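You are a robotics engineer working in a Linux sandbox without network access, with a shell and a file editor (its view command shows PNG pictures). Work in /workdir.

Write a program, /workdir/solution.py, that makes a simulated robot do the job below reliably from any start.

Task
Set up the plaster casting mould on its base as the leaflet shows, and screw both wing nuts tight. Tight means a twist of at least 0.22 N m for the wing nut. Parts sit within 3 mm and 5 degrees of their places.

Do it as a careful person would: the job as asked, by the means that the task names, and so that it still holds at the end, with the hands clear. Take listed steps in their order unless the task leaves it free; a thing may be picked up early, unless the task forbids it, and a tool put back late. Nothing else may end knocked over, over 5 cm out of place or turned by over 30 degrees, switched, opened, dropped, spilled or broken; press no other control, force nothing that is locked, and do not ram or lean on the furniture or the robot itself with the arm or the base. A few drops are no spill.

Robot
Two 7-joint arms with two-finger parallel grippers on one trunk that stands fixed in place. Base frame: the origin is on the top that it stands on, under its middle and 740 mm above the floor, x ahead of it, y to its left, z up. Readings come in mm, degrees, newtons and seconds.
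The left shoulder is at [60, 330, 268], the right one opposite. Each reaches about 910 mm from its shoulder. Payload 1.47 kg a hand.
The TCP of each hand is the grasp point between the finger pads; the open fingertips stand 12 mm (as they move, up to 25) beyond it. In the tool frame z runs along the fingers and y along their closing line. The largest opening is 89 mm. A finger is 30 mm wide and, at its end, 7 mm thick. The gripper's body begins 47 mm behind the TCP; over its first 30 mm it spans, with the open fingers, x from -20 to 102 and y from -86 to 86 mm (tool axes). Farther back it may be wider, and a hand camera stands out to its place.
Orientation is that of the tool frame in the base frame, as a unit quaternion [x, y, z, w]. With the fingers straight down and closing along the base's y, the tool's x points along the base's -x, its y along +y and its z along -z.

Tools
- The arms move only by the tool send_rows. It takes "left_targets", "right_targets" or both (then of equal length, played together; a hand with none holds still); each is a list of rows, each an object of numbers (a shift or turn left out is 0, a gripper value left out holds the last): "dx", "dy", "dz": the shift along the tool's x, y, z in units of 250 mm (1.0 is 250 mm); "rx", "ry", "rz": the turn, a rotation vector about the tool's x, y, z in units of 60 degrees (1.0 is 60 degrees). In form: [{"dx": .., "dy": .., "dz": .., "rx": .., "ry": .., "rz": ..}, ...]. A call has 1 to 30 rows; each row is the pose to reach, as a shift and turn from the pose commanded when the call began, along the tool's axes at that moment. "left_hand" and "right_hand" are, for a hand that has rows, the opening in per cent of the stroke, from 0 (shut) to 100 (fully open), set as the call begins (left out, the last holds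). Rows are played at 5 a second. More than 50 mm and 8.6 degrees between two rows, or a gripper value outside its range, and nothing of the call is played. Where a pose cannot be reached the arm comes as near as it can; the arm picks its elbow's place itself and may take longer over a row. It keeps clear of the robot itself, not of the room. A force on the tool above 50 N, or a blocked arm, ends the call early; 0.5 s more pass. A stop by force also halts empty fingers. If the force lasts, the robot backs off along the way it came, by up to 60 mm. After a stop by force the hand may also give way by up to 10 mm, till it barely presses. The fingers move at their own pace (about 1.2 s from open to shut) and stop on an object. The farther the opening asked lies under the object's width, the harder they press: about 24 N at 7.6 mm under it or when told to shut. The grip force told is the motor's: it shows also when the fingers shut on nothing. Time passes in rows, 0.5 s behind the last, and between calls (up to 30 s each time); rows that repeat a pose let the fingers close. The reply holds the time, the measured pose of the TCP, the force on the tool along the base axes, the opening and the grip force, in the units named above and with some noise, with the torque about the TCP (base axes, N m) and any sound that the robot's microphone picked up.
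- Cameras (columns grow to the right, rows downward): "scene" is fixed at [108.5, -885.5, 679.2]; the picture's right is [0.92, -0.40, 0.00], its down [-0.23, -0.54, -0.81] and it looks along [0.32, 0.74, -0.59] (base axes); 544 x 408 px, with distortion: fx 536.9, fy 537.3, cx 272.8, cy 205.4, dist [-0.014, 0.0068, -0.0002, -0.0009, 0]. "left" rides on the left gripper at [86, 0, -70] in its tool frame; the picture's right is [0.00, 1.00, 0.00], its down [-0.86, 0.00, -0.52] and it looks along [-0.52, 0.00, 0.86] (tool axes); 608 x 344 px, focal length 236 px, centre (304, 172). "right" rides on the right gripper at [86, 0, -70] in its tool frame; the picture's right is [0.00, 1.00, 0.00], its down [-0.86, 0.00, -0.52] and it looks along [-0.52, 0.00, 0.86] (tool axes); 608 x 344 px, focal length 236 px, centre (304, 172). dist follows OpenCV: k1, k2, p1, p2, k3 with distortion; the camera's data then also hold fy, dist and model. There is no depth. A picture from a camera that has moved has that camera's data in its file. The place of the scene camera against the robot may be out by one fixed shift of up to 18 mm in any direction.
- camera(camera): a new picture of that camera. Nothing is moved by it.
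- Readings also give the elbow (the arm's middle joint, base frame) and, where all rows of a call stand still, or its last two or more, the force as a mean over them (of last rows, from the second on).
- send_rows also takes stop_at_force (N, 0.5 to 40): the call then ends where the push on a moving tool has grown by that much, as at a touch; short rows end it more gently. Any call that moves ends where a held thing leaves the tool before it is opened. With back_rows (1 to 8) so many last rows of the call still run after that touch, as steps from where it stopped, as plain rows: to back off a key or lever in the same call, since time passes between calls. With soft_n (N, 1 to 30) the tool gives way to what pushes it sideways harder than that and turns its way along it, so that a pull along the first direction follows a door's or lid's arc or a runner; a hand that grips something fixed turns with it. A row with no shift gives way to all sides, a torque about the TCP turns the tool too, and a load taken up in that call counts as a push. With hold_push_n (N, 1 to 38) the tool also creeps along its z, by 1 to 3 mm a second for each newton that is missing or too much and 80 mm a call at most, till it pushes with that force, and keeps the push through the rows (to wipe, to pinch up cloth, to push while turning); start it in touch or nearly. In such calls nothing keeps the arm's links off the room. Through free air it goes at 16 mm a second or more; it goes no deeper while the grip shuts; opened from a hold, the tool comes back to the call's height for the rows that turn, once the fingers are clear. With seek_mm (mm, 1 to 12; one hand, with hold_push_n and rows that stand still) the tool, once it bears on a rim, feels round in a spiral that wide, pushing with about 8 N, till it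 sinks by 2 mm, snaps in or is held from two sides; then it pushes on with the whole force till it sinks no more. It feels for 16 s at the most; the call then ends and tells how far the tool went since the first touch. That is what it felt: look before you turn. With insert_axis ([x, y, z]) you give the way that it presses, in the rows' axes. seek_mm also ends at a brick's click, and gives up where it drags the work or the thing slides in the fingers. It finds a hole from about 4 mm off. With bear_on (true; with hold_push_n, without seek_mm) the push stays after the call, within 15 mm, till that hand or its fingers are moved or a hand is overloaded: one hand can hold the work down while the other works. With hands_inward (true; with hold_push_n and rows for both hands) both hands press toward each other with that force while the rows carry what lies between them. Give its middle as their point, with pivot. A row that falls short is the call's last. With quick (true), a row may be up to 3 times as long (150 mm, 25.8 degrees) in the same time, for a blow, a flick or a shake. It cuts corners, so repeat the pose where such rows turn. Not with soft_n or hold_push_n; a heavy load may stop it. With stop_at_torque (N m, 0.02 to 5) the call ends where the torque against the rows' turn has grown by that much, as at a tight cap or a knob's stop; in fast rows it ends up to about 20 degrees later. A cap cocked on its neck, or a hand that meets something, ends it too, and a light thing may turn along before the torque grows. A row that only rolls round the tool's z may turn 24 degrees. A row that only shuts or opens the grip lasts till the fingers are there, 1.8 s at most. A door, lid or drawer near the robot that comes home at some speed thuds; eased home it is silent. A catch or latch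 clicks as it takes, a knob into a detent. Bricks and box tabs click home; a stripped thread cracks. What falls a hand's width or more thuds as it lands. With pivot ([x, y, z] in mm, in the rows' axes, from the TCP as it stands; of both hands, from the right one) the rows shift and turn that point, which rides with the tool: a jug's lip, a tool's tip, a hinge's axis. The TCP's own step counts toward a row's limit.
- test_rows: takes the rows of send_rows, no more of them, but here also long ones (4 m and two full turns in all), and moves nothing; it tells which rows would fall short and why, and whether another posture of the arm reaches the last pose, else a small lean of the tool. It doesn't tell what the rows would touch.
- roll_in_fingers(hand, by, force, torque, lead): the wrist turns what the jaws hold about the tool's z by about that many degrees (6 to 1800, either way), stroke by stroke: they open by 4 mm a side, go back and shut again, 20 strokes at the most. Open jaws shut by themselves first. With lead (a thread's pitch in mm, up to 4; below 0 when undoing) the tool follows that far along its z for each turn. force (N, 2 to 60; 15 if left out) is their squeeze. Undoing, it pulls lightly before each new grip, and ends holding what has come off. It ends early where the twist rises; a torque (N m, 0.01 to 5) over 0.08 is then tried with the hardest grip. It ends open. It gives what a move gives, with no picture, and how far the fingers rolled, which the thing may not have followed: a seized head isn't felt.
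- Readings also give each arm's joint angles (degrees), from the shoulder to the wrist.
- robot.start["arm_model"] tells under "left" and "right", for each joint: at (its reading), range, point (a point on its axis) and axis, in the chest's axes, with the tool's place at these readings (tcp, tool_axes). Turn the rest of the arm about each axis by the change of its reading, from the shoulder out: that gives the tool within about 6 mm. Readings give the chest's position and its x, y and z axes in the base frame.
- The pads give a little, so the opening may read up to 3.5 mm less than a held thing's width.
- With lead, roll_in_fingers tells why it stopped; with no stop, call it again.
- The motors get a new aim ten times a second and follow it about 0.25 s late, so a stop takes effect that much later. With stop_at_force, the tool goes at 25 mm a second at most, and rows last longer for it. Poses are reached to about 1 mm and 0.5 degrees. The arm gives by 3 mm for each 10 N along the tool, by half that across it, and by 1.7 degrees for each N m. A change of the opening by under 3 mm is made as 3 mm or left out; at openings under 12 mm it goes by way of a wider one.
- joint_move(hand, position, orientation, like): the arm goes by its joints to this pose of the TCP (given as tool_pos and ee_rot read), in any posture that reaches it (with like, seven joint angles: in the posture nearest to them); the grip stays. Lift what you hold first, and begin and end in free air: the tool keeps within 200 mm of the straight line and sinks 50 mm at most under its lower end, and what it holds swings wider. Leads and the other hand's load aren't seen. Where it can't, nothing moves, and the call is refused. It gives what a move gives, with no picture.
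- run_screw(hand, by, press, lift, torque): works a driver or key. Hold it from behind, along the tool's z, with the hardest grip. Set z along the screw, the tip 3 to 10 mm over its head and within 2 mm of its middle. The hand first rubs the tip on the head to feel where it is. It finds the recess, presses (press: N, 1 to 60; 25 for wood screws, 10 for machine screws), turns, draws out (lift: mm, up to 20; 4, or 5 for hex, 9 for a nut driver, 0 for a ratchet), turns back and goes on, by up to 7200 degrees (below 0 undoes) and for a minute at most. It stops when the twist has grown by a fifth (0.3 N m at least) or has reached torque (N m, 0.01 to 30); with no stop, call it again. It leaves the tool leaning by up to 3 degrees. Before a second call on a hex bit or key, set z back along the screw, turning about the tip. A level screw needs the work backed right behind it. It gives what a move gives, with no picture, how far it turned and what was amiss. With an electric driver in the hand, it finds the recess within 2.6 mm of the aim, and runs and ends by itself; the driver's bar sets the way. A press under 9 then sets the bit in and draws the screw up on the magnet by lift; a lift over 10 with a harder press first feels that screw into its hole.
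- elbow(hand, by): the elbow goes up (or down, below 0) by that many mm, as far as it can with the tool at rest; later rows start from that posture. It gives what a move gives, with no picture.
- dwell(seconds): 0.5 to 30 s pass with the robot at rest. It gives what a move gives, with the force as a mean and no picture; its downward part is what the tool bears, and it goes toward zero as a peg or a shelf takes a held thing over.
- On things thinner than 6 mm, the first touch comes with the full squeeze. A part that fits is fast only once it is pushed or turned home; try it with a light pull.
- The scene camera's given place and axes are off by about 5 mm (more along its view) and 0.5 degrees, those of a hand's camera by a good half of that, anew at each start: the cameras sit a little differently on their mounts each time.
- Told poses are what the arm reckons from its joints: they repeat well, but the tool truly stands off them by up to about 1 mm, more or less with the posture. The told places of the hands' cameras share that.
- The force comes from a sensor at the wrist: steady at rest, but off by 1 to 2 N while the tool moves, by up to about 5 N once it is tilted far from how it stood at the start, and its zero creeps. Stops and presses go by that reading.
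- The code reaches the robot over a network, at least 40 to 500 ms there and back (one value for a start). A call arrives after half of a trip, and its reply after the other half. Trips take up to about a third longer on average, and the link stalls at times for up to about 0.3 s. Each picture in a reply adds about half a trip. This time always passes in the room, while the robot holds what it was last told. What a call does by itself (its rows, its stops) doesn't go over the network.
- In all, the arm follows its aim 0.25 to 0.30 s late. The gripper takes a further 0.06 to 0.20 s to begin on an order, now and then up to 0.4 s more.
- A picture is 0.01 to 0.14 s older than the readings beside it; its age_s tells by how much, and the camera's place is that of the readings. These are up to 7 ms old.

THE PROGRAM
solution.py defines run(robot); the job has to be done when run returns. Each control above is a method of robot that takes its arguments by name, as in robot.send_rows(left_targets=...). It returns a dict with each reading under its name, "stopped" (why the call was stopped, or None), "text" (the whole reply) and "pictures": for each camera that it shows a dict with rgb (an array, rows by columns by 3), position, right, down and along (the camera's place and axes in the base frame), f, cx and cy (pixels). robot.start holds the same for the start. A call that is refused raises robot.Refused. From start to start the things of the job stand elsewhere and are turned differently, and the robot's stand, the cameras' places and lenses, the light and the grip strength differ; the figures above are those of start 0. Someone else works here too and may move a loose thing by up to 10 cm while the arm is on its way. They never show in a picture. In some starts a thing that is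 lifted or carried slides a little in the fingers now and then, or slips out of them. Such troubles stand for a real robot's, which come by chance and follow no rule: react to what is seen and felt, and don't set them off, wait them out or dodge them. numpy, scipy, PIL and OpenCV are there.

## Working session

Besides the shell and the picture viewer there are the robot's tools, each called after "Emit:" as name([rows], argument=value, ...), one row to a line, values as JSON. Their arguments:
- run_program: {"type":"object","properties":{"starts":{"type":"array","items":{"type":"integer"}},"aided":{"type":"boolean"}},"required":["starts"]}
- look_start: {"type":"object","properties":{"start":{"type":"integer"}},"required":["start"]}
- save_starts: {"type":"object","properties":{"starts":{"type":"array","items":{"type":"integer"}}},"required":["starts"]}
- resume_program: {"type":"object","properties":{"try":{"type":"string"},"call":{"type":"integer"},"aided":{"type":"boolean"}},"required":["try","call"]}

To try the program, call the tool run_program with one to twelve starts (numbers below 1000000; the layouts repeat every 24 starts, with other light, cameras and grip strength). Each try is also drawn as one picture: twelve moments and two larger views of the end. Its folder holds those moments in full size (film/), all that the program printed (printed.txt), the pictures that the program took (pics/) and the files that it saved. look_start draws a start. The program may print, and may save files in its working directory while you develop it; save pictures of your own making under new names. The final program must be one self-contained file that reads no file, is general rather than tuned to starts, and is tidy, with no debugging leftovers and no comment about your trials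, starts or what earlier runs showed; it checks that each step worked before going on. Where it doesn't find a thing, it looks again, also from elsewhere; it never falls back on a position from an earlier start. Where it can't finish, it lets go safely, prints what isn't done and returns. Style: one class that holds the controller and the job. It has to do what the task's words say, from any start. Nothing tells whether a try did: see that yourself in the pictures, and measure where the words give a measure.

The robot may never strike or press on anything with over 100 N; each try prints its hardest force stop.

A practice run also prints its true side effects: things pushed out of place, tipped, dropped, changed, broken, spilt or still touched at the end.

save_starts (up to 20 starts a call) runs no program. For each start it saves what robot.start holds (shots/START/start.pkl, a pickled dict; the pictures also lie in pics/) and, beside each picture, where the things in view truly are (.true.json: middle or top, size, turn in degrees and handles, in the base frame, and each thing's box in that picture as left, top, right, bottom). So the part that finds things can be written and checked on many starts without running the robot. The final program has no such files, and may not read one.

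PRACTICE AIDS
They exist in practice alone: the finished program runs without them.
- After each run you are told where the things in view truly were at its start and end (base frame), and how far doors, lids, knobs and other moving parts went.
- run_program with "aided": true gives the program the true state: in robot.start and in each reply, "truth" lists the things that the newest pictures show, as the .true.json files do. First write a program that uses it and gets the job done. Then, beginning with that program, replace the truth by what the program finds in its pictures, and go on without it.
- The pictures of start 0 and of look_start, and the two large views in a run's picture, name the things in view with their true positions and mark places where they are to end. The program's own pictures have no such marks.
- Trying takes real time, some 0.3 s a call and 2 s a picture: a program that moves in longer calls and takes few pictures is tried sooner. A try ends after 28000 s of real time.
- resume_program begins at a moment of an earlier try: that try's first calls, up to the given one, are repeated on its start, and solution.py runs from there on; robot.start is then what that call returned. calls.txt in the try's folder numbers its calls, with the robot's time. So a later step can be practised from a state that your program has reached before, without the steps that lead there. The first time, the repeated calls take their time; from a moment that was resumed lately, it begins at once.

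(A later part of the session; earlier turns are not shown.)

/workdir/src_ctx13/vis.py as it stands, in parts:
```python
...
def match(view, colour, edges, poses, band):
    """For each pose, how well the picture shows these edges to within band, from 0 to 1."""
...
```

```bash
cd /workdir; python - <<'EOF'
import glob,re,numpy as np
rows=[]
for f in sorted(glob.glob('/workdir/runs/0[45]*/log.txt')):
    T=[];H=[]
    for l in open(f):
        m=re.match(r'#\d+ stroke \[([^\]]*)\] \[[^\]]*\] \[([^\]]*)\] ([\d.]+)',l)
        if m: last=(float(m.group(1).split()[3]),float(m.group(2).split(',')[2]),float(m.group(3)))
        m=re.match(r'#\d+ twist \[([^\]]*)\]',l)
        if m: T.append((np.mean([float(x) for x in m.group(1).split()]),)+last)
        if l.startswith('A wing nut is tight'):
            rows.append((f.split('/')[3],l.strip()[-10:],T[-5:])); T=[]
        elif l.startswith('TAKE'): T=[]
print(len(rows))
for r,t,T in sorted(rows,key=lambda r:r[2][-1][0])[:14]: print(r,t,' | '.join('%.2f (h%.0f m%.2f)'%x[:3] for x in T))
EOF
```

```text
10
047_start253  0.26 N m. 0.14 (h106 m0.29) | 0.24 (h98 m0.45) | 0.25 (h94 m0.48) | 0.31 (h90 m0.57) | 0.26 (h87 m0.52)
056_start511  0.34 N m. -0.10 (h116 m0.01) | 0.09 (h108 m0.21) | 0.22 (h101 m0.42) | 0.31 (h96 m0.29) | 0.32 (h93 m0.40)
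047_start247  0.33 N m. -0.08 (h48 m-0.01) | 0.27 (h42 m0.44) | 0.26 (h38 m0.41) | 0.27 (h34 m0.52) | 0.33 (h32 m0.58)
056_start511  0.35 N m. 0.04 (h179 m0.22) | 0.10 (h171 m0.21) | 0.17 (h163 m0.38) | 0.22 (h157 m0.43) | 0.33 (h153 m0.52)
047_start258  0.35 N m. -0.02 (h145 m0.07) | -0.07 (h137 m0.02) | 0.26 (h130 m0.54) | 0.26 (h126 m0.45) | 0.38 (h121 m0.55)
056_start509  0.36 N m. -0.00 (h64 m0.07) | -0.05 (h56 m0.03) | 0.26 (h49 m0.46) | 0.33 (h45 m0.72) | 0.38 (h42 m0.77)
047_start258  0.36 N m. -0.07 (h101 m0.04) | -0.08 (h94 m-0.11) | 0.31 (h87 m0.61) | 0.33 (h84 m0.67) | 0.39 (h81 m0.73)
056_start509  0.38 N m. 0.15 (h100 m0.29) | 0.23 (h92 m0.44) | 0.26 (h87 m0.50) | 0.30 (h82 m0.45) | 0.40 (h80 m0.67)
047_start247  0.42 N m. -0.02 (h49 m-0.01) | -0.07 (h41 m-0.04) | 0.34 (h34 m0.50) | 0.35 (h31 m0.68) | 0.43 (h28 m0.70)
047_start253  0.55 N m. 0.00 (h123 m0.07) | -0.06 (h103 m-0.10) | -0.10 (h95 m-0.02) | 0.18 (h87 m0.24) | 0.55 (h82 m0.87)
```

```bash
cd /workdir; sed -n 383,392p runs/057_start522/calls.txt; ls runs/057_start522/pics | grep png | sed -n '/^3[0-9][0-9]/p' | tr '\n' ' '; cat > solution.py <<'EOF'
import numpy as np
from scipy.spatial.transform import Rotation
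def run(robot):
    s = robot.start
    hand = min(("left", "right"), key=lambda h: s[h + "_tool_pos"][2])
    def look(tag, r):
        t = robot.camera(camera=hand)["truth"]
        p = np.array(r[hand + "_tool_pos"])
        nut = [x for x in t if "nut" in x["name"] and np.hypot(*(np.array(x["centre"]) - p)[:2]) < 15]
        base = [x["yaw"] for x in t if "base" in x["name"]]
        R = Rotation.from_quat(r[hand + "_ee_rot"]).as_matrix()
        print(tag, "hand %.1f" % np.degrees(np.arctan2(R[1, 0], R[0, 0])), "nut", [(x["yaw"], x["centre"][2]) for x in nut], "base", base, "gap", r[hand + "_finger_gap"])
    def rest(n=3): return [robot.dwell(seconds=1.0)[hand + "_wrist_torque"][2] for _ in range(n)]
    look("held %s" % rest(6), s)
    r = robot.send_rows(**{hand + "_targets": [dict(rz=0)], hand + "_hand": 52})
    r = robot.send_rows(**{hand + "_targets": [dict(rz=-0.1), dict(rz=-0.2), dict(rz=-0.3)]})
    look("open %s" % rest(), r)
    r = robot.send_rows(**{hand + "_targets": [dict(rz=0)], hand + "_hand": 0})
    look("shut %s" % rest(), r)
    for k in range(18):
        r = robot.send_rows(**{hand + "_targets": [dict(rz=1 / 60), dict(rz=2 / 60), dict(rz=3 / 60)]})
        look("%.2f %s" % (r[hand + "_wrist_torque"][2], rest()), r)
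EOF
```

```text
383 840.9 s dwell
384 841.8 s send_rows
385 843.5 s dwell
386 844.7 s dwell
387 845.9 s dwell
388 847.1 s dwell
389 848.7 s send_rows
390 849.8 s send_rows
391 850.0 s camera
392 856.5 s send_rows
301_right.png 304_right.png 314_right.png 316_right.png 325_right.png 327_right.png 335_right.png 337_right.png 
```

Emit:
resume_program(try="057_start522", call=388, aided=true)

```text
start 522: the program ran to its end; ended at 982 s after 108 calls; force stops 0; side effects: cast nut0 is still touched; picture: runs/058_start522/film.png
truly, at the start (base frame, mm): mould base middle [208.0, -114.0, 44.0], turned 6.0 degrees; pink bead mould middle [158.0, 39.0, 10.0], turned -7.0 degrees; blue dentil mould middle [99.0, 151.0, 10.0], turned -89.0 degrees; long board middle [417.0, -115.0, 31.0], turned -90.0 degrees; long board middle [457.0, -115.0, 31.0], turned -90.0 degrees; long board middle [497.0, -115.0, 31.0], turned -90.0 degrees; end board middle [280.0, -304.0, 28.0], turned 0.0 degrees; clamp block middle [408.0, -290.0, 27.0], turned -83.0 degrees; end board middle [280.0, -346.0, 28.0], turned 0.0 degrees; clamp block middle [483.0, -278.0, 27.0], turned 63.0 degrees; wing nut middle [302.0, 209.0, 8.0], turned 40.0 degrees; wing nut middle [378.0, 229.0, 8.0], turned -77.0 degrees; mould leaflet middle [624.0, -115.0, 133.0], turned -90.0 degrees
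truly, at the end (base frame, mm): mould base middle [210.0, -145.0, 44.0], turned -11.0 degrees; pink bead mould middle [216.0, -115.0, 28.0], turned -11.0 degrees; blue dentil mould middle [205.0, -172.0, 28.0], turned 169.0 degrees; long board middle [200.0, -201.0, 38.0], turned 169.0 degrees; long board middle [222.0, -87.0, 38.0], turned -11.0 degrees; long board middle [211.0, -144.0, 38.0], turned 169.0 degrees; end board middle [141.0, -131.0, 40.0], turned 79.0 degrees; clamp block middle [306.0, -162.0, 45.0], turned 168.0 degrees; end board middle [281.0, -158.0, 40.0], turned 79.0 degrees; clamp block middle [113.0, -132.0, 45.0], turned -35.0 degrees; wing nut middle [100.0, -123.0, 82.0], turned 107.0 degrees; wing nut middle [333.0, 184.0, 8.0], turned -57.0 degrees; dimmer knob middle [320.0, 344.0, 7.0], turned -90.0 degrees; dimmer knob middle [260.0, 344.0, 7.0], turned -90.0 degrees; dimmer knob middle [320.0, 290.0, 7.0], turned -90.0 degrees; dimmer knob middle [260.0, 290.0, 7.0], turned -90.0 degrees
held [0.35, 0.24, 0.18, 0.07, 0.06, 0.06] hand 121.7 nut [(142.0, 82.0)] base [6.0] gap 15.2
open [0.01, 0.0, 0.0] hand 139.1 nut [(142.0, 82.0)] base [6.0] gap 46.4
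shut [-0.02, -0.01, -0.02] hand 139.1 nut [(142.0, 82.0)] base [6.0] gap 15.9
0.08 [-0.02, -0.05, -0.02] hand 136.6 nut [(142.0, 82.0)] base [6.0] gap 15.9
0.01 [-0.03, -0.06, -0.04] hand 133.3 nut [(142.0, 82.0)] base [6.0] gap 15.6
-0.03 [-0.09, -0.08, -0.06] hand 130.2 nut [(142.0, 82.0)] base [6.0] gap 15.6
-0.16 [-0.11, -0.1, -0.07] hand 126.9 nut [(142.0, 82.0)] base [6.0] gap 15.2
-0.05 [-0.06, -0.08, -0.1] hand 124.0 nut [(143.0, 82.0)] base [6.0] gap 15.2
0.32 [0.21, 0.22, 0.13] hand 122.0 nut [(142.0, 82.0)] base [6.0] gap 15.2
0.62 [0.32, 0.51, 0.38] hand 119.2 nut [(139.0, 82.0)] base [6.0] gap 15.6
0.52 [0.32, 0.36, 0.23] hand 116.2 nut [(136.0, 82.0)] base [5.0] gap 15.6
0.74 [0.38, 0.34, 0.21] hand 113.5 nut [(134.0, 82.0)] base [5.0] gap 15.6
0.69 [0.42, 0.31, 0.48] hand 110.5 nut [(131.0, 82.0)] base [3.0] gap 15.6
0.53 [0.45, 0.25, 0.39] hand 106.8 nut [(127.0, 82.0)] base [1.0] gap 15.6
0.48 [0.52, 0.48, 0.39] hand 104.3 nut [(125.0, 82.0)] base [0.0] gap 15.6
0.35 [0.28, 0.21, 0.36] hand 100.9 nut [(121.0, 82.0)] base [-3.0] gap 15.6
0.37 [0.41, 0.46, 0.4] hand 98.1 nut [(119.0, 82.0)] base [-4.0] gap 15.6
0.75 [0.65, 0.35, 0.42] hand 95.5 nut [(116.0, 82.0)] base [-6.0] gap 15.6
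0.62 [0.45, 0.43, 0.27] hand 92.1 nut [(113.0, 82.0)] base [-8.0] gap 15.6
0.72 [0.54, 0.52, 0.26] hand 89.0 nut [(110.0, 82.0)] base [-9.0] gap 15.6
0.54 [0.46, 0.45, 0.33] hand 86.0 nut [(107.0, 82.0)] base [-11.0] gap 15.6
```

```bash
cd /workdir; sed -i 's|"base", base, "gap"|"base", base, "clamp", [x["yaw"] for x in t if "clamp" in x["name"]], "z", p[2], "gap"|; s/range(18)/range(14)/' solution.py
```

```text
(no output)
```

Emit:
resume_program(try="057_start522", call=388, aided=true)

```text
start 522: the program ran to its end; ended at 955 s after 88 calls; force stops 0; side effects: cast nut0 is still touched; picture: runs/059_start522/film.png
truly, at the start (base frame, mm): mould base middle [208.0, -114.0, 44.0], turned 6.0 degrees; pink bead mould middle [158.0, 39.0, 10.0], turned -7.0 degrees; blue dentil mould middle [99.0, 151.0, 10.0], turned -89.0 degrees; long board middle [417.0, -115.0, 31.0], turned -90.0 degrees; long board middle [457.0, -115.0, 31.0], turned -90.0 degrees; long board middle [497.0, -115.0, 31.0], turned -90.0 degrees; end board middle [280.0, -304.0, 28.0], turned 0.0 degrees; clamp block middle [408.0, -290.0, 27.0], turned -83.0 degrees; end board middle [280.0, -346.0, 28.0], turned 0.0 degrees; clamp block middle [483.0, -278.0, 27.0], turned 63.0 degrees; wing nut middle [302.0, 209.0, 8.0], turned 40.0 degrees; wing nut middle [378.0, 229.0, 8.0], turned -77.0 degrees; mould leaflet middle [624.0, -115.0, 133.0], turned -90.0 degrees
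truly, at the end (base frame, mm): mould base middle [212.0, -128.0, 44.0], turned -3.0 degrees; pink bead mould middle [213.0, -98.0, 28.0], turned -2.0 degrees; blue dentil mould middle [211.0, -156.0, 28.0], turned 177.0 degrees; long board middle [211.0, -185.0, 38.0], turned 178.0 degrees; long board middle [216.0, -69.0, 38.0], turned -2.0 degrees; long board middle [213.0, -127.0, 38.0], turned 177.0 degrees; end board middle [142.0, -124.0, 40.0], turned 87.0 degrees; clamp block middle [309.0, -131.0, 45.0], turned 177.0 degrees; end board middle [284.0, -130.0, 40.0], turned 88.0 degrees; clamp block middle [114.0, -130.0, 45.0], turned -27.0 degrees; wing nut middle [100.0, -123.0, 82.0], turned 119.0 degrees; wing nut middle [333.0, 184.0, 8.0], turned -57.0 degrees; dimmer knob middle [320.0, 344.0, 7.0], turned -90.0 degrees; dimmer knob middle [260.0, 344.0, 7.0], turned -90.0 degrees; dimmer knob middle [320.0, 290.0, 7.0], turned -90.0 degrees; dimmer knob middle [260.0, 290.0, 7.0], turned -90.0 degrees
held [0.35, 0.24, 0.18, 0.07, 0.06, 0.06] hand 121.7 nut [(142.0, 82.0)] base [6.0] clamp [-175.0, -19.0] z 98.7 gap 15.2
open [0.01, 0.0, 0.0] hand 139.0 nut [(142.0, 82.0)] base [6.0] clamp [-175.0, -19.0] z 98.6 gap 46.4
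shut [0.02, -0.02, 0.0] hand 138.9 nut [(142.0, 82.0)] base [6.0] clamp [-175.0, -19.0] z 98.6 gap 15.9
0.08 [-0.02, -0.06, -0.04] hand 136.3 nut [(142.0, 82.0)] base [6.0] clamp [-175.0, -19.0] z 98.5 gap 15.9
0.04 [-0.06, -0.08, -0.04] hand 133.3 nut [(142.0, 82.0)] base [6.0] clamp [-175.0, -19.0] z 98.5 gap 15.6
-0.03 [-0.09, -0.09, -0.06] hand 130.0 nut [(142.0, 82.0)] base [6.0] clamp [-175.0, -19.0] z 98.4 gap 15.6
0.01 [-0.03, -0.09, -0.11] hand 127.3 nut [(142.0, 82.0)] base [6.0] clamp [-175.0, -19.0] z 98.4 gap 15.6
-0.02 [-0.11, -0.06, -0.06] hand 123.9 nut [(143.0, 82.0)] base [6.0] clamp [-175.0, -19.0] z 98.4 gap 15.2
0.28 [0.21, 0.11, 0.32] hand 121.9 nut [(142.0, 82.0)] base [6.0] clamp [-175.0, -19.0] z 98.4 gap 15.2
0.66 [0.3, 0.37, 0.26] hand 119.2 nut [(139.0, 82.0)] base [6.0] clamp [-175.0, -19.0] z 98.4 gap 15.6
0.53 [0.61, 0.28, 0.4] hand 116.5 nut [(137.0, 82.0)] base [5.0] clamp [-175.0, -19.0] z 98.4 gap 15.6
0.58 [0.64, 0.31, 0.43] hand 113.3 nut [(133.0, 82.0)] base [5.0] clamp [-175.0, -19.0] z 98.4 gap 15.6
0.82 [0.39, 0.39, 0.23] hand 110.8 nut [(131.0, 82.0)] base [4.0] clamp [-176.0, -20.0] z 98.4 gap 15.6
0.49 [0.36, 0.45, 0.39] hand 106.8 nut [(127.0, 82.0)] base [2.0] clamp [-178.0, -22.0] z 98.4 gap 15.6
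0.79 [0.38, 0.36, 0.3] hand 104.2 nut [(125.0, 82.0)] base [1.0] clamp [-179.0, -23.0] z 98.4 gap 15.6
0.63 [0.38, 0.4, 0.42] hand 101.3 nut [(122.0, 82.0)] base [-1.0] clamp [179.0, -25.0] z 98.4 gap 15.6
0.47 [0.38, 0.34, 0.25] hand 98.3 nut [(119.0, 82.0)] base [-3.0] clamp [177.0, -27.0] z 98.4 gap 15.6
```

```bash
cd /workdir; cp final_057.py solution.py; md5sum solution.py final_057.py; wc solution.py; ls; ls runs | tail -20
```

```text
5d845908b9452e3817702ccf3a7eee0f  solution.py
5d845908b9452e3817702ccf3a7eee0f  final_057.py
 1711 11182 92092 solution.py
base2.npy
build.py
data
ex1.py
ex2.py
ex3.py
ex4.py
exh.py
final_045.py
final_054.py
final_057.py
fl.py
lg.py
lib0.py
mk.py
mk2.py
mk3.py
mk4.py
mk5.py
mk6.py
mkstate.py
mont.py
mountL2.npy
overview.py
pics
pv.py
rect.py
rp.py
runs
sh.sh
shots
solution.py
src
src_ctx10
src_ctx11
src_ctx12
src_ctx13
src_ctx3
src_ctx4
src_ctx6
src_ctx7
src_ctx8
src_ctx9
start0
t1.py
t10.py
t11.py
t12.py
t13.py
t14.py
t15.py
t16.py
t17.py
t18.py
t19.py
t2.py
t20.py
t21.py
t22.py
t23.py
t24.py
t25.py
t26.py
t27.py
t28.py
t29.py
t3.py
t30.py
t31.py
t32.py
t33.py
t34.py
t35.py
t36.py
t37.py
t38.py
t39.py
t4.py
t40.py
t41.py
t42.py
t43.py
t44.py
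t45.py
t46.py
t47.py
t48.py
t49.py
t5.py
t50.py
t51.py
t52.py
t53.py
t54.py
t55.py
t56.py
t57.py
t58.py
t59.py
t6.py
t60.py
t61.py
t62.py
t63.py
t64.py
t65.py
t66.py
t67.py
t68.py
t69.py
t7.py
t70.py
t71.py
t72.py
t73.py
t74.py
t75.py
t76.py
t77.py
t78.py
t79.py
t8.py
t80.py
t81.py
t82.py
t83.py
t84.py
t85.py
t86.py
t87.py
t88.py
t9.py
tr.py
tv.py
u1.py
u2.py
u3.py
u4.py
u5.py
u6.py
u7.py
ur.py
v
054_start509
054_start510
054_start511
055_start509
056_start509
056_start511
057_start512
057_start513
057_start514
057_start515
057_start516
057_start517
057_start518
057_start519
057_start520
057_start521
057_start522
057_start523
058_start522
059_start522
```

```bash
cd /workdir; sed -n 1,420p solution.py
```

```text
"""Sets up the plaster casting mould as its leaflet shows and screws both wing nuts tight.

Lengths are in mm, angles in degrees, poses are 4 x 4 matrices in the base frame.
"""
from collections import Counter
from contextlib import suppress
from functools import lru_cache, partial
from itertools import product
from types import SimpleNamespace as Record

import cv2
import numpy as np
from scipy.spatial import ConvexHull
from scipy.spatial.transform import Rotation

X, Y, Z = np.eye(3)


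# ---------------------------------------------------------------- poses

def shift(x=0.0, y=0.0, z=0.0):
    pose = np.eye(4)
    pose[:3, 3] = x, y, z
    return pose


def turn(axis, degrees):
    pose = np.eye(4)
    pose[:3, :3] = cv2.Rodrigues(np.radians(degrees) * np.asarray(axis, float))[0]
    return pose


def nudge(step):
    """The pose for a shift (first three numbers) and a rotation vector (last three); for rows of those, as many poses."""
    pose = np.tile(np.eye(4), (*step.shape[:-1], 1, 1))
    pose[..., :3, 3], pose[..., :3, :3] = step[..., :3], Rotation.from_rotvec(step[..., 3:], degrees=True).as_matrix()
    return pose


def step_of(pose):
    return np.r_[pose[:3, 3], Rotation.from_matrix(pose[:3, :3]).as_rotvec(degrees=True)]


def inverse(pose):
    return np.linalg.inv(pose)


def carry(pose, points):
    return np.asarray(points, float) @ pose[:3, :3].T + pose[:3, 3]


def heading(pose):
    return np.degrees(np.arctan2(pose[1, 0], pose[0, 0]))


def wrap(degrees, period=360.0):
    return (degrees + period / 2) % period - period / 2


def length(vectors):
    return np.linalg.norm(vectors, axis=-1)


def unit(vectors):
    return vectors / (length(vectors)[..., None] + 1e-12)


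# ---------------------------------------------------------------- shapes, as unions of convex solids

def box(x, y, z):
    return np.array([[a, b, c] for a in x for b in y for c in z], float)


def plate(outline, thickness):
    return np.array([[x, side * thickness / 2, z] for x, z in outline for side in (-1, 1)], float)


def post(x, radius, z, sides=16):
    angles = np.arange(sides) * 2 * np.pi / sides
    return np.array([[x + radius * np.cos(a), radius * np.sin(a), c] for a in angles for c in z])


def bevelled(x0, x1, z0, z1, bevel, thickness):
    """A plate with its two corners at z1 cut off."""
    below = z1 - bevel * np.sign(z1 - z0)
    return plate([(x0, z0), (x1, z0), (x1, below), (x1 - bevel, z1), (x0 + bevel, z1), (x0, below)], thickness)


def make_shape(solids, spacing=3.0):
    """The faces of each solid, points spread along all edges, and points well inside."""
    faces, points, along, core = [], [], [], []
    for corners in solids:
        hull, first = ConvexHull(corners), len(points)
        faces.append(np.unique(hull.equations.round(5), axis=0))
        for i, neighbours in enumerate(hull.neighbors):
            for k, j in enumerate(neighbours):
                if i < j and hull.equations[i, :3] @ hull.equations[j, :3] < 0.999:
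                    a, b = corners[np.delete(hull.simplices[i], k)]
                    count = max(1, round(min(length(b - a) / spacing, 2.5 * length(b - a) ** 0.5)))
                    points += [a + (b - a) * (n + 0.5) / count for n in range(count)]
                    along += [unit(b - a)] * count
        core += [(point + corners.mean(0)) / 2 for point in points[first::3]]
    corners = np.vstack(solids)
    middle = (corners.min(0) + corners.max(0)) / 2
    return Record(faces=faces, corners=corners, points=np.array(points), along=np.array(along), core=np.array(core),
                  middle=middle, radius=length(corners - middle).max())


def cast(shape, eye, targets):
    """Where the rays from eye to the targets first meet the shape (1 is at the target), and its normal there."""
    rays = targets - eye
    first, normal = np.full(len(rays), np.inf), np.zeros((len(rays), 3))
    for faces in shape.faces:
        slope = rays @ faces[:, :3].T + 1e-12
        reach = -(faces[:, :3] @ eye + faces[:, 3]) / slope
        entering = np.where(slope < 0, reach, -np.inf)
        enter = entering.max(1)
        hit = (enter < np.where(slope > 0, reach, np.inf).min(1)) & (enter > 0) & (enter < first)
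        first[hit] = enter[hit]
        normal[hit] = faces[entering[hit].argmax(1), :3]
    return first, normal


def depth_in(shape, points):
    """How deep each point lies in the shape; below zero outside it."""
    return np.max([-(points @ faces[:, :3].T + faces[:, 3]).max(1) for faces in shape.faces], axis=0)


def clearance(shape, pose, others, most=25.0, by="points"):
    """The least room between the shape and the others, up to most; by "core" it tells how deeply they overlap."""
    for other, place in others:
        relative = inverse(pose) @ place
        if length(carry(relative, other.middle) - shape.middle) < shape.radius + other.radius + most:
            for solid, points in ((shape, carry(relative, getattr(other, by))),
                                  (other, carry(inverse(relative), getattr(shape, by)))):
                near = ((points > solid.corners.min(0) - most) & (points < solid.corners.max(0) + most)).all(1)
                if near.any():
                    most = min(most, -depth_in(solid, points[near]).max())
                if most < -2:
                    return most
    return most


def visible_edges(shape, eye, up, margin):
    """Edge points seen from eye: the way out across each, whether it is on the outline or a top face, and its weight."""
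    seen = (1 - cast(shape, eye, shape.points)[0]) * length(shape.points - eye) < 0.3
    points, spread = shape.points[seen], np.cross(shape.along[seen], unit(shape.points[seen] - eye))
    offsets = np.array([-margin, -0.1, 0.1, margin])[:, None, None]
    reach, normal = cast(shape, eye, (points + offsets * unit(spread)).reshape(-1, 3))
    reach, normal = np.minimum(reach.reshape(4, -1), 9.0), normal.reshape(4, -1, 3)
    hit, step = reach < 9, abs(np.diff(reach, axis=0)) * length(points - eye) > 3
    outline = (hit[1] != hit[2]) & (hit[0] == hit[1]) & (hit[2] == hit[3])
    alike = (normal[:-1] * normal[1:]).sum(2)
    crease = hit.all(0) & ((alike[1] < 0.8) | step[1]) & (alike[0] > 0.9) & (alike[2] > 0.9)
    level = np.where(hit[1:3], normal[1:3] @ up, -2)
    across = unit(spread) * np.where(level[0] >= level[1], 1, -1)[:, None]
    return [values[outline | crease] for values in (points, across, outline, level.max(0) > 0.8, length(spread))]


# ---------------------------------------------------------------- the parts; each has its origin under its middle

BASE_TOP, GROOVE_FLOOR, STUD_TOP = 18.0, 13.0, 88.0
STUD_X, GROOVE_Y, NOTCH_X, PEG_X, PEG_Y = 113.0, 58.2, 70.5, 40.0, 29.0
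CLAMP_TOP, HUB_HEIGHT, RACK_FLOOR = 72.0, 10.0, 6.0
WING = [(7.5, 1.0), (18.0, 12.5), (18.0, 18.0), (14.3, 20.0), (6.5, 10.0)]

BASE = make_shape([box((-135, 135), (-85, 85), (0, 16.5)), bevelled(-85, 85, 13, BASE_TOP, 1.5, 193)[:, [1, 0, 2]],
                   bevelled(-135, -96, 13, BASE_TOP, 1.5, 170), bevelled(96, 135, 13, BASE_TOP, 1.5, 170)], 4.0)
SEAMS = np.array([(x, y, BASE_TOP - 0.7) for x in (-95.3, 95.3) for y in range(-80, 81, 4)
                  if abs(abs(y) - 29) < 21 or abs(y) > 66])
STUDS = make_shape([post(side * STUD_X, 4.0, (BASE_TOP, STUD_TOP), 6) for side in (-1, 1)])
PEGS = make_shape([post(x, 4.0, (BASE_TOP, BASE_TOP + 7), 6) + y * Y for x in (-PEG_X, PEG_X) for y in (-PEG_Y, PEG_Y)])
MOULD, SQUEEZED_MOULD = (make_shape([box((-65, 65), (-half, half), (0, 19))], 2.0) for half in (24, 23.25))
LONG_BOARD = make_shape([box((-95, 95), (-4.5, 4.5), (0, 27))] + [
    bevelled(a, b, 26, 49, 2, 9) for a, b in ((-95, -75.7), (-65.3, 65.3), (75.7, 95))], 1.5)
END_BOARD = make_shape([box((-80, 80), (-4.5, 4.5), (22, 44))] + [
    bevelled(a, b, 23, 0, 2, 9) for a, b in ((-80, -63.4), (-53, -5.2), (5.2, 53), (63.4, 80))], 1.5)
CLAMP = make_shape([box((-14, 14), (-12, 12), (0, 45)), box((-14, 46), (-12, 12), (44, 54))], 1.5)
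NUT = make_shape([post(0, 8.0, (0, HUB_HEIGHT))] + [
    plate([(side * r, h) for r, h in WING], 3.5) for side in (-1, 1)], 1.0)
RACK = make_shape([box((-64, 64), (5.5 * side, 20 * side), (0, 16)) for side in (-1, 1)], 8.0)
POLE = make_shape([post(20, 52, (0, 105), 12), post(0, 22, (0, 700), 8)], 15.0)
OWN_COLUMN = make_shape([post(0, 63, (0, 12)), post(0, 52, (0, 600), 12)], 15.0)
OTHER_ARM = make_shape([post(0, 125, (0, 600), 12)], 15.0)
FOREARM = make_shape([post(0, 85, (-75, 200), 8)], 15.0)
WORK_SPACE = make_shape([box((-135, 135), (-85, 85), (10, 120))], 15.0)
LEAFLET = make_shape([plate([(-5, 0), (190, 0), (145, 265)], 430)], 10.0)

# Colour ranges against the bench's green: log(red / green), log(blue / green), blue plus half of red, brightness.
ANY = (-9.0, 9.0)
VARNISH = ((0.16, 0.68), ANY, (0.14, 0.36), (0.35, 1.5))
COLOURS = {
    "bench": [((-0.12, 0.09), (-0.20, 0.11), ANY, (0.15, 1.9))],
    "wood": [((0.12, 0.38), (-0.50, 0.09), ANY, (0.30, 3.0))],
    "pink": [((0.27, 0.75), (0.07, 0.45), (0.32, 9.0), (0.45, 3.0)), ((0.09, 0.75), (0.10, 0.45), ANY, (2.08, 3.0))],
    "blue": [((-0.90, -0.10), (0.22, 0.90), ANY, (0.25, 3.0))],
    "varnish": [VARNISH],
    "brown": [VARNISH, ((0.33, 0.95), (-0.60, 0.10), ANY, (0.10, 0.90))],
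    "yellow": [((0.12, 0.60), (-4.0, -0.50), ANY, (0.40, 3.0)), ((0.12, 0.40), (-0.60, -0.25), ANY, (1.2, 3.0))],
    "steel": [((-0.05, 0.22), (0.09, 0.42), ANY, (0.25, 3.0))],
    "white": [((0.02, 0.22), (0.03, 0.35), ANY, (1.00, 3.0))],
}


# ---------------------------------------------------------------- the hand, in the tool's axes

FULL_GAP = 89.0


def fingertip(gap):
    """How far the fingertips stand beyond the TCP; their linkage swings them out as they close."""
    return np.sqrt(55.0 ** 2 - (gap / 2 - 9) ** 2) - 30.0


def finger_solids(gap, grow=0.0):
    tip, inner, solids = fingertip(gap), gap / 2, []
    width = (-16 - grow, 16 + grow)
    for side in (-1, 1):
        solids += [box(width, side * np.array([inner - grow, inner + 7 + grow]), (tip - 45, tip + grow)),
                   box(width, side * np.array([inner, inner + 13 + grow]), (tip - 45, tip - 10 + grow)),
                   np.vstack([box(width, side * np.array([inner + 1, inner + 19 + grow]), (tip - 38 + grow,)),
                              box(width, side * np.array([inner + 4, 55 + 0.36 * gap + grow]), (tip - 66, tip - 85))])]
    return solids


FINGER_ENDS = make_shape([box((-14.7, 15), side * (FULL_GAP / 2 + np.array([0.2, 7.6])), (-30, fingertip(FULL_GAP) - 1.4))
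                          for side in (-1, 1)], 1.0)


@lru_cache
def hand_shape(gap):
    body = [box((-38, 38), (-56, 56), (-130, -45)), box((-62, 102), (-24, 24), (-130, -66)),
            post(0, 58, (-280, -130), 10)]
    return make_shape(finger_solids(gap) + body, 5.0)


# ---------------------------------------------------------------- pictures

MAP_CELL, GAMMA = 2.0, 2.2


def chroma(rgb):
    logs = np.log(cv2.GaussianBlur(rgb, (0, 0), 0.7) + 4.0)
    return logs[..., 0] - logs[..., 1], logs[..., 2] - logs[..., 1]


def bench_colour(pictures):
    """The commonest greenish colour, which all other colours are judged against."""
    rgb = np.vstack([picture["rgb"] for picture in pictures]).astype(np.float32)
    red, blue = chroma(rgb)
    chosen = (red < 0.1) & (blue < -0.08) & (red + blue < -0.16) & (rgb[..., 1] > 60)
    for spread in (0.1, 0.06, 0.04):
        chosen = (np.hypot(red - np.median(red[chosen]), blue - np.median(blue[chosen])) < spread) & (rgb[..., 1] > 60)
    return np.median(red[chosen]), np.median(blue[chosen])


def told_pose(picture):
    pose = shift(*picture["position"])
    pose[:3, :3] = Rotation.from_matrix(np.transpose([picture[axis] for axis in ("right", "down", "along")])).as_matrix()
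    return pose


def make_view(picture, bench, camera, misfit, gap):
    """camera is the camera's told pose on the tool, misfit its true pose against the told one."""
    told = told_pose(picture)
    tool = told @ inverse(camera)
    rgb = picture["rgb"].astype(np.float32)
    matrix = np.array([[picture["f"], 0, picture["cx"]], [0, picture.get("fy", picture["f"]), picture["cy"]], [0, 0, 1]])
    if "dist" in picture:
        rgb = cv2.undistort(rgb, matrix, np.asarray(picture["dist"], float))
    red, blue = np.subtract(chroma(rgb), np.float32(bench)[:, None, None])
    fingers = finger_solids(gap, 1.0)
    light = cv2.GaussianBlur(rgb ** GAMMA, (0, 0), 0.6)
    view = Record(light=light, rgb=light ** (1 / GAMMA), told=told, pose=told @ misfit, tool=tool, maps={},
                  focal=matrix[[0, 1], [0, 1]], centre=matrix[:2, 2] - 0.5, clear=np.ones_like(red),
                  tones=(red, blue, blue + red / 2, rgb.max(2) / 118), blockers=[(make_shape(fingers, 50.0), tool)])
    for corners in fingers:
        cv2.fillConvexPoly(view.clear, cv2.convexHull(project(view, carry(tool, corners)).astype(np.int32)), 0.0)
    return view


def colour_map(view, colour):
    """How well each pixel fits the colour, from 0 to 1."""
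    if colour not in view.maps:
        inside = [[np.minimum(tone - low, high - tone) / soft
                   for tone, (low, high), soft in zip(view.tones, ranges, (0.08, 0.08, 0.06, 0.1))]
                  for ranges in COLOURS[colour]]
        view.maps[colour] = np.clip(np.min(inside, axis=1).max(0) + 0.5, 0, 1).astype(np.float32)
    return view.maps[colour]


def project(view, points):
    local = (points - view.pose[:3, 3]) @ view.pose[:3, :3]
    return local[..., :2] / np.maximum(local[..., 2:], 1.0) * view.focal + view.centre


def in_picture(view, pixels, border=2):
    return ((pixels > border) & (pixels < np.array(view.rgb.shape[1::-1]) - 1 - border)).all(-1)


def unblocked(view, points, blockers=()):
    free = in_picture(view, project(view, points))
    for shape, pose in [*view.blockers, *blockers]:
        eye, targets = carry(inverse(pose), view.pose[:3, 3]), carry(inverse(pose), points)
        near = free & (length(np.cross(unit(targets - eye), shape.middle - eye)) < shape.radius)
        if near.any():
            free[near] = cast(shape, eye, targets[near])[0] > 0.998
    return free


def sample(image, pixels):
    pixels = pixels.astype(np.float32)
    return cv2.remap(image, pixels[..., 0], pixels[..., 1], cv2.INTER_LINEAR, borderMode=cv2.BORDER_REPLICATE)


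def edges_in_view(view, shape, pose, blockers=()):
    """The shape's edges that nothing hides from the view; those that run in a rare direction weigh more."""
    eye = carry(inverse(pose), view.pose[:3, 3])
    margin = np.clip(2.0 * length(shape.middle - eye) / view.focal[0], 0.5, 1.6)
    points, across, *more = visible_edges(shape, eye, pose[2, :3], margin)
    sides = carry(pose, np.vstack([points - margin * across, points + margin * across]))
    free = unblocked(view, sides, blockers).reshape(2, -1).all(0)
    points, across, outline, top, weight = (values[free] for values in (points, across, *more))
    weight = weight / (((across @ across.T) ** 2) @ weight + 3) ** 0.6
    return points, across, outline, top, weight * len(weight) / (weight.sum() + 1e-9)


def colour_fit(inner, outer, outline, top):
    """How well the colours on both sides suit an edge; steep faces mirror their surroundings, so they tell nothing."""
    return np.where(top, (0.2 + 0.8 * inner) * (1 - 0.4 * outer * outline), 0.8)


def match(view, colour, edges, poses, band):
    """For each pose, how well the picture shows these edges to within band, from 0 to 1."""
    points, across, outline, top, weight = edges
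    sides = [project(view, (points + offset * across) @ poses[:, :3, :3].transpose(0, 2, 1) + poses[:, None, :3, 3])
             for offset in (-band, band)]
    inner, outer = (sample(view.rgb, side) for side in sides)
    contrast = np.clip(length(inner - outer) / (0.12 * length(inner + outer) + 4), 0, 1)
    inner, outer = (sample(colour_map(view, colour), side) for side in sides)
    good = colour_fit(inner, outer, outline, top) * np.maximum(contrast, inner - outer)
    return np.where(in_picture(view, sides[0], 0), good, 0.3) @ weight / len(weight)


def edge_offsets(view, colour, pixels, normals, outline, top, reach):
    """How many pixels along its normal each edge truly lies, and how sure that is. With no outline they are dark seams."""
    steps = np.arange(-reach - 2.0, reach + 2.01, 0.5)
    line = pixels[:, None] + steps[:, None] * normals[:, None]
    tangent = normals[:, None, ::-1] * (0.8, -0.8)
    light, likely = (sum(sample(image, line + k * tangent) for k in (-1, 0, 1)) / 3
                     for image in (view.light, colour_map(view, colour)))
    inner, outer, both = likely[:, :-8], likely[:, 8:], np.array([light ** (1 / GAMMA), light])
    if outline is None:
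        slope, fits = length(both[:, :, :-6] + both[:, :, 6:]) - 2 * length(both[:, :, 3:-3]), inner * outer
    else:
        slope, fits = length(both[:, :, 4:-2] - both[:, :, 2:-4]), colour_fit(inner, outer, outline[:, None], top[:, None])
    before, peak, after = slope[..., :-2], slope[..., 1:-1], slope[..., 2:]
    merit = (peak[1] >= before[1]) & (peak[1] > after[1]) & (peak[0] > 2.0)
    merit = merit * fits * peak[0] / (abs(peak[0]) + 10) * np.exp(-0.7 * (steps[4:-4] / reach) ** 2)
    best = np.arange(len(pixels)), merit.argmax(1)
    curve = np.minimum((before - 2 * peak + after)[1][best], -1e-6)
    return steps[4:-4][best[1]] + np.clip(0.25 * (before - after)[1][best] / curve, -0.5, 0.5), merit[best]


def edge_equations(view, colour, edges, pose, reach):
    """Pixel errors of the edges, their weights, and how a nudge of the part or of the camera changes them."""
    points, across, outline, top, weight = edges
    if len(points) < 5:
        return np.zeros(0), np.zeros(0), np.zeros(0), np.zeros((0, 6)), np.zeros((0, 6))
    local = carry(inverse(view.pose) @ pose, points)
    plane = across @ (view.pose[:3, :3].T @ pose[:3, :3]).T
    normals = unit(plane[:, :2])
    errors, sure = edge_offsets(view, colour, project(view, carry(pose, points)), normals, outline, top, reach)
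    by_point = np.c_[normals, -(normals * local[:, :2]).sum(1) / local[:, 2]] * view.focal[0] / local[:, 2:]
    in_part = by_point @ view.pose[:3, :3].T @ pose[:3, :3]
    by_part = np.c_[in_part, np.radians(np.cross(points, in_part))]
    by_camera = -np.c_[by_point, np.radians(np.cross(local, by_point))]
    sure = sure / (1 + (errors / (0.35 * reach)) ** 2) ** 2
    return errors, weight * sure, weight * np.sqrt(sure), by_part, by_camera


def all_equations(views, kind, pose, blockers, reach):
    equations = []
    for view in views:
        equations.append(edge_equations(view, kind.colour, edges_in_view(view, kind.shape, pose, blockers), pose, reach))
        if kind.shape is BASE:
            seams = SEAMS[unblocked(view, carry(pose, SEAMS), blockers)]
            across = unit(np.cross(Y, seams - carry(inverse(pose), view.pose[:3, 3])))
            equations.append(edge_equations(view, kind.colour, (seams, across, None, None, 1.0), pose, reach))
    return map(np.concatenate, zip(*equations))


def refine(views, kind, pose, frame, spread, blockers=(), reaches=(3, 3, 2, 1.5, 1.5)):
    """Fits the pose to the pictures' edges; spread tells how far it may well shift along and turn about the frame's axes.

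    Also tells how sharply the pictures then show the edges in their places, from 0 to 1."""
    relative = inverse(pose) @ frame
    axes, total = relative[:3, :3], np.zeros(6)
    freedom = np.block([[axes, np.radians(np.cross(relative[:3, 3], axes.T).T)], [0 * axes, axes]]) * spread
    for reach in reaches:
        errors, weights, sharp, by_part, _ = all_equations(views, kind, pose, blockers, reach)
        slopes = by_part @ freedom
        step = np.linalg.solve(slopes.T @ (slopes * weights[:, None]) + np.eye(6), slopes.T @ (errors * weights) - total)
        total += step
        pose = pose @ nudge(freedom @ step)
    return pose, sharp.sum() / (len(sharp) + 10)


def finger_edges(view):
    """The outline of the open fingers' ends, whose place on the tool is known."""
    edges = visible_edges(FINGER_ENDS, carry(inverse(view.tool), view.pose[:3, 3]), np.zeros(3), 0.8)
    chosen = edges[2] & (edges[0][:, 2] > fingertip(FULL_GAP) - np.where(edges[0][:, 0] > 0, 10, 27))
    return [values[chosen] for values in edges]


def finger_equations(view, reach):
    *fit, by_part, by_camera = edge_equations(view, "bench", finger_edges(view), view.tool, reach)
    return *fit, 0 * by_part, by_camera
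```

```bash
cd /workdir; ls runs/057_start522 runs/057_start522/film; ls runs/057_start522/pics | tail -12; cat runs/057_start522/printed.txt
```

```text
runs/057_start522:
calls.txt
film
film.png
pics
printed.txt
solution.py

runs/057_start522/film:
00_0s.png
01_42s.png
02_99s.png
03_153s.png
04_216s.png
05_272s.png
06_385s.png
07_475s.png
08_663s.png
09_919s.png
10_1021s.png
11_1144s.png
582_right.json
582_right.png
584_right.json
584_right.png
586_right.json
586_right.png
588_right.json
588_right.png
590_right.json
590_right.png
592_right.json
592_right.png
A wing nut is tight, at 0.23 N m.
A wing nut is tight, at 0.38 N m.
The mould is set up and both wing nuts are tight.
```

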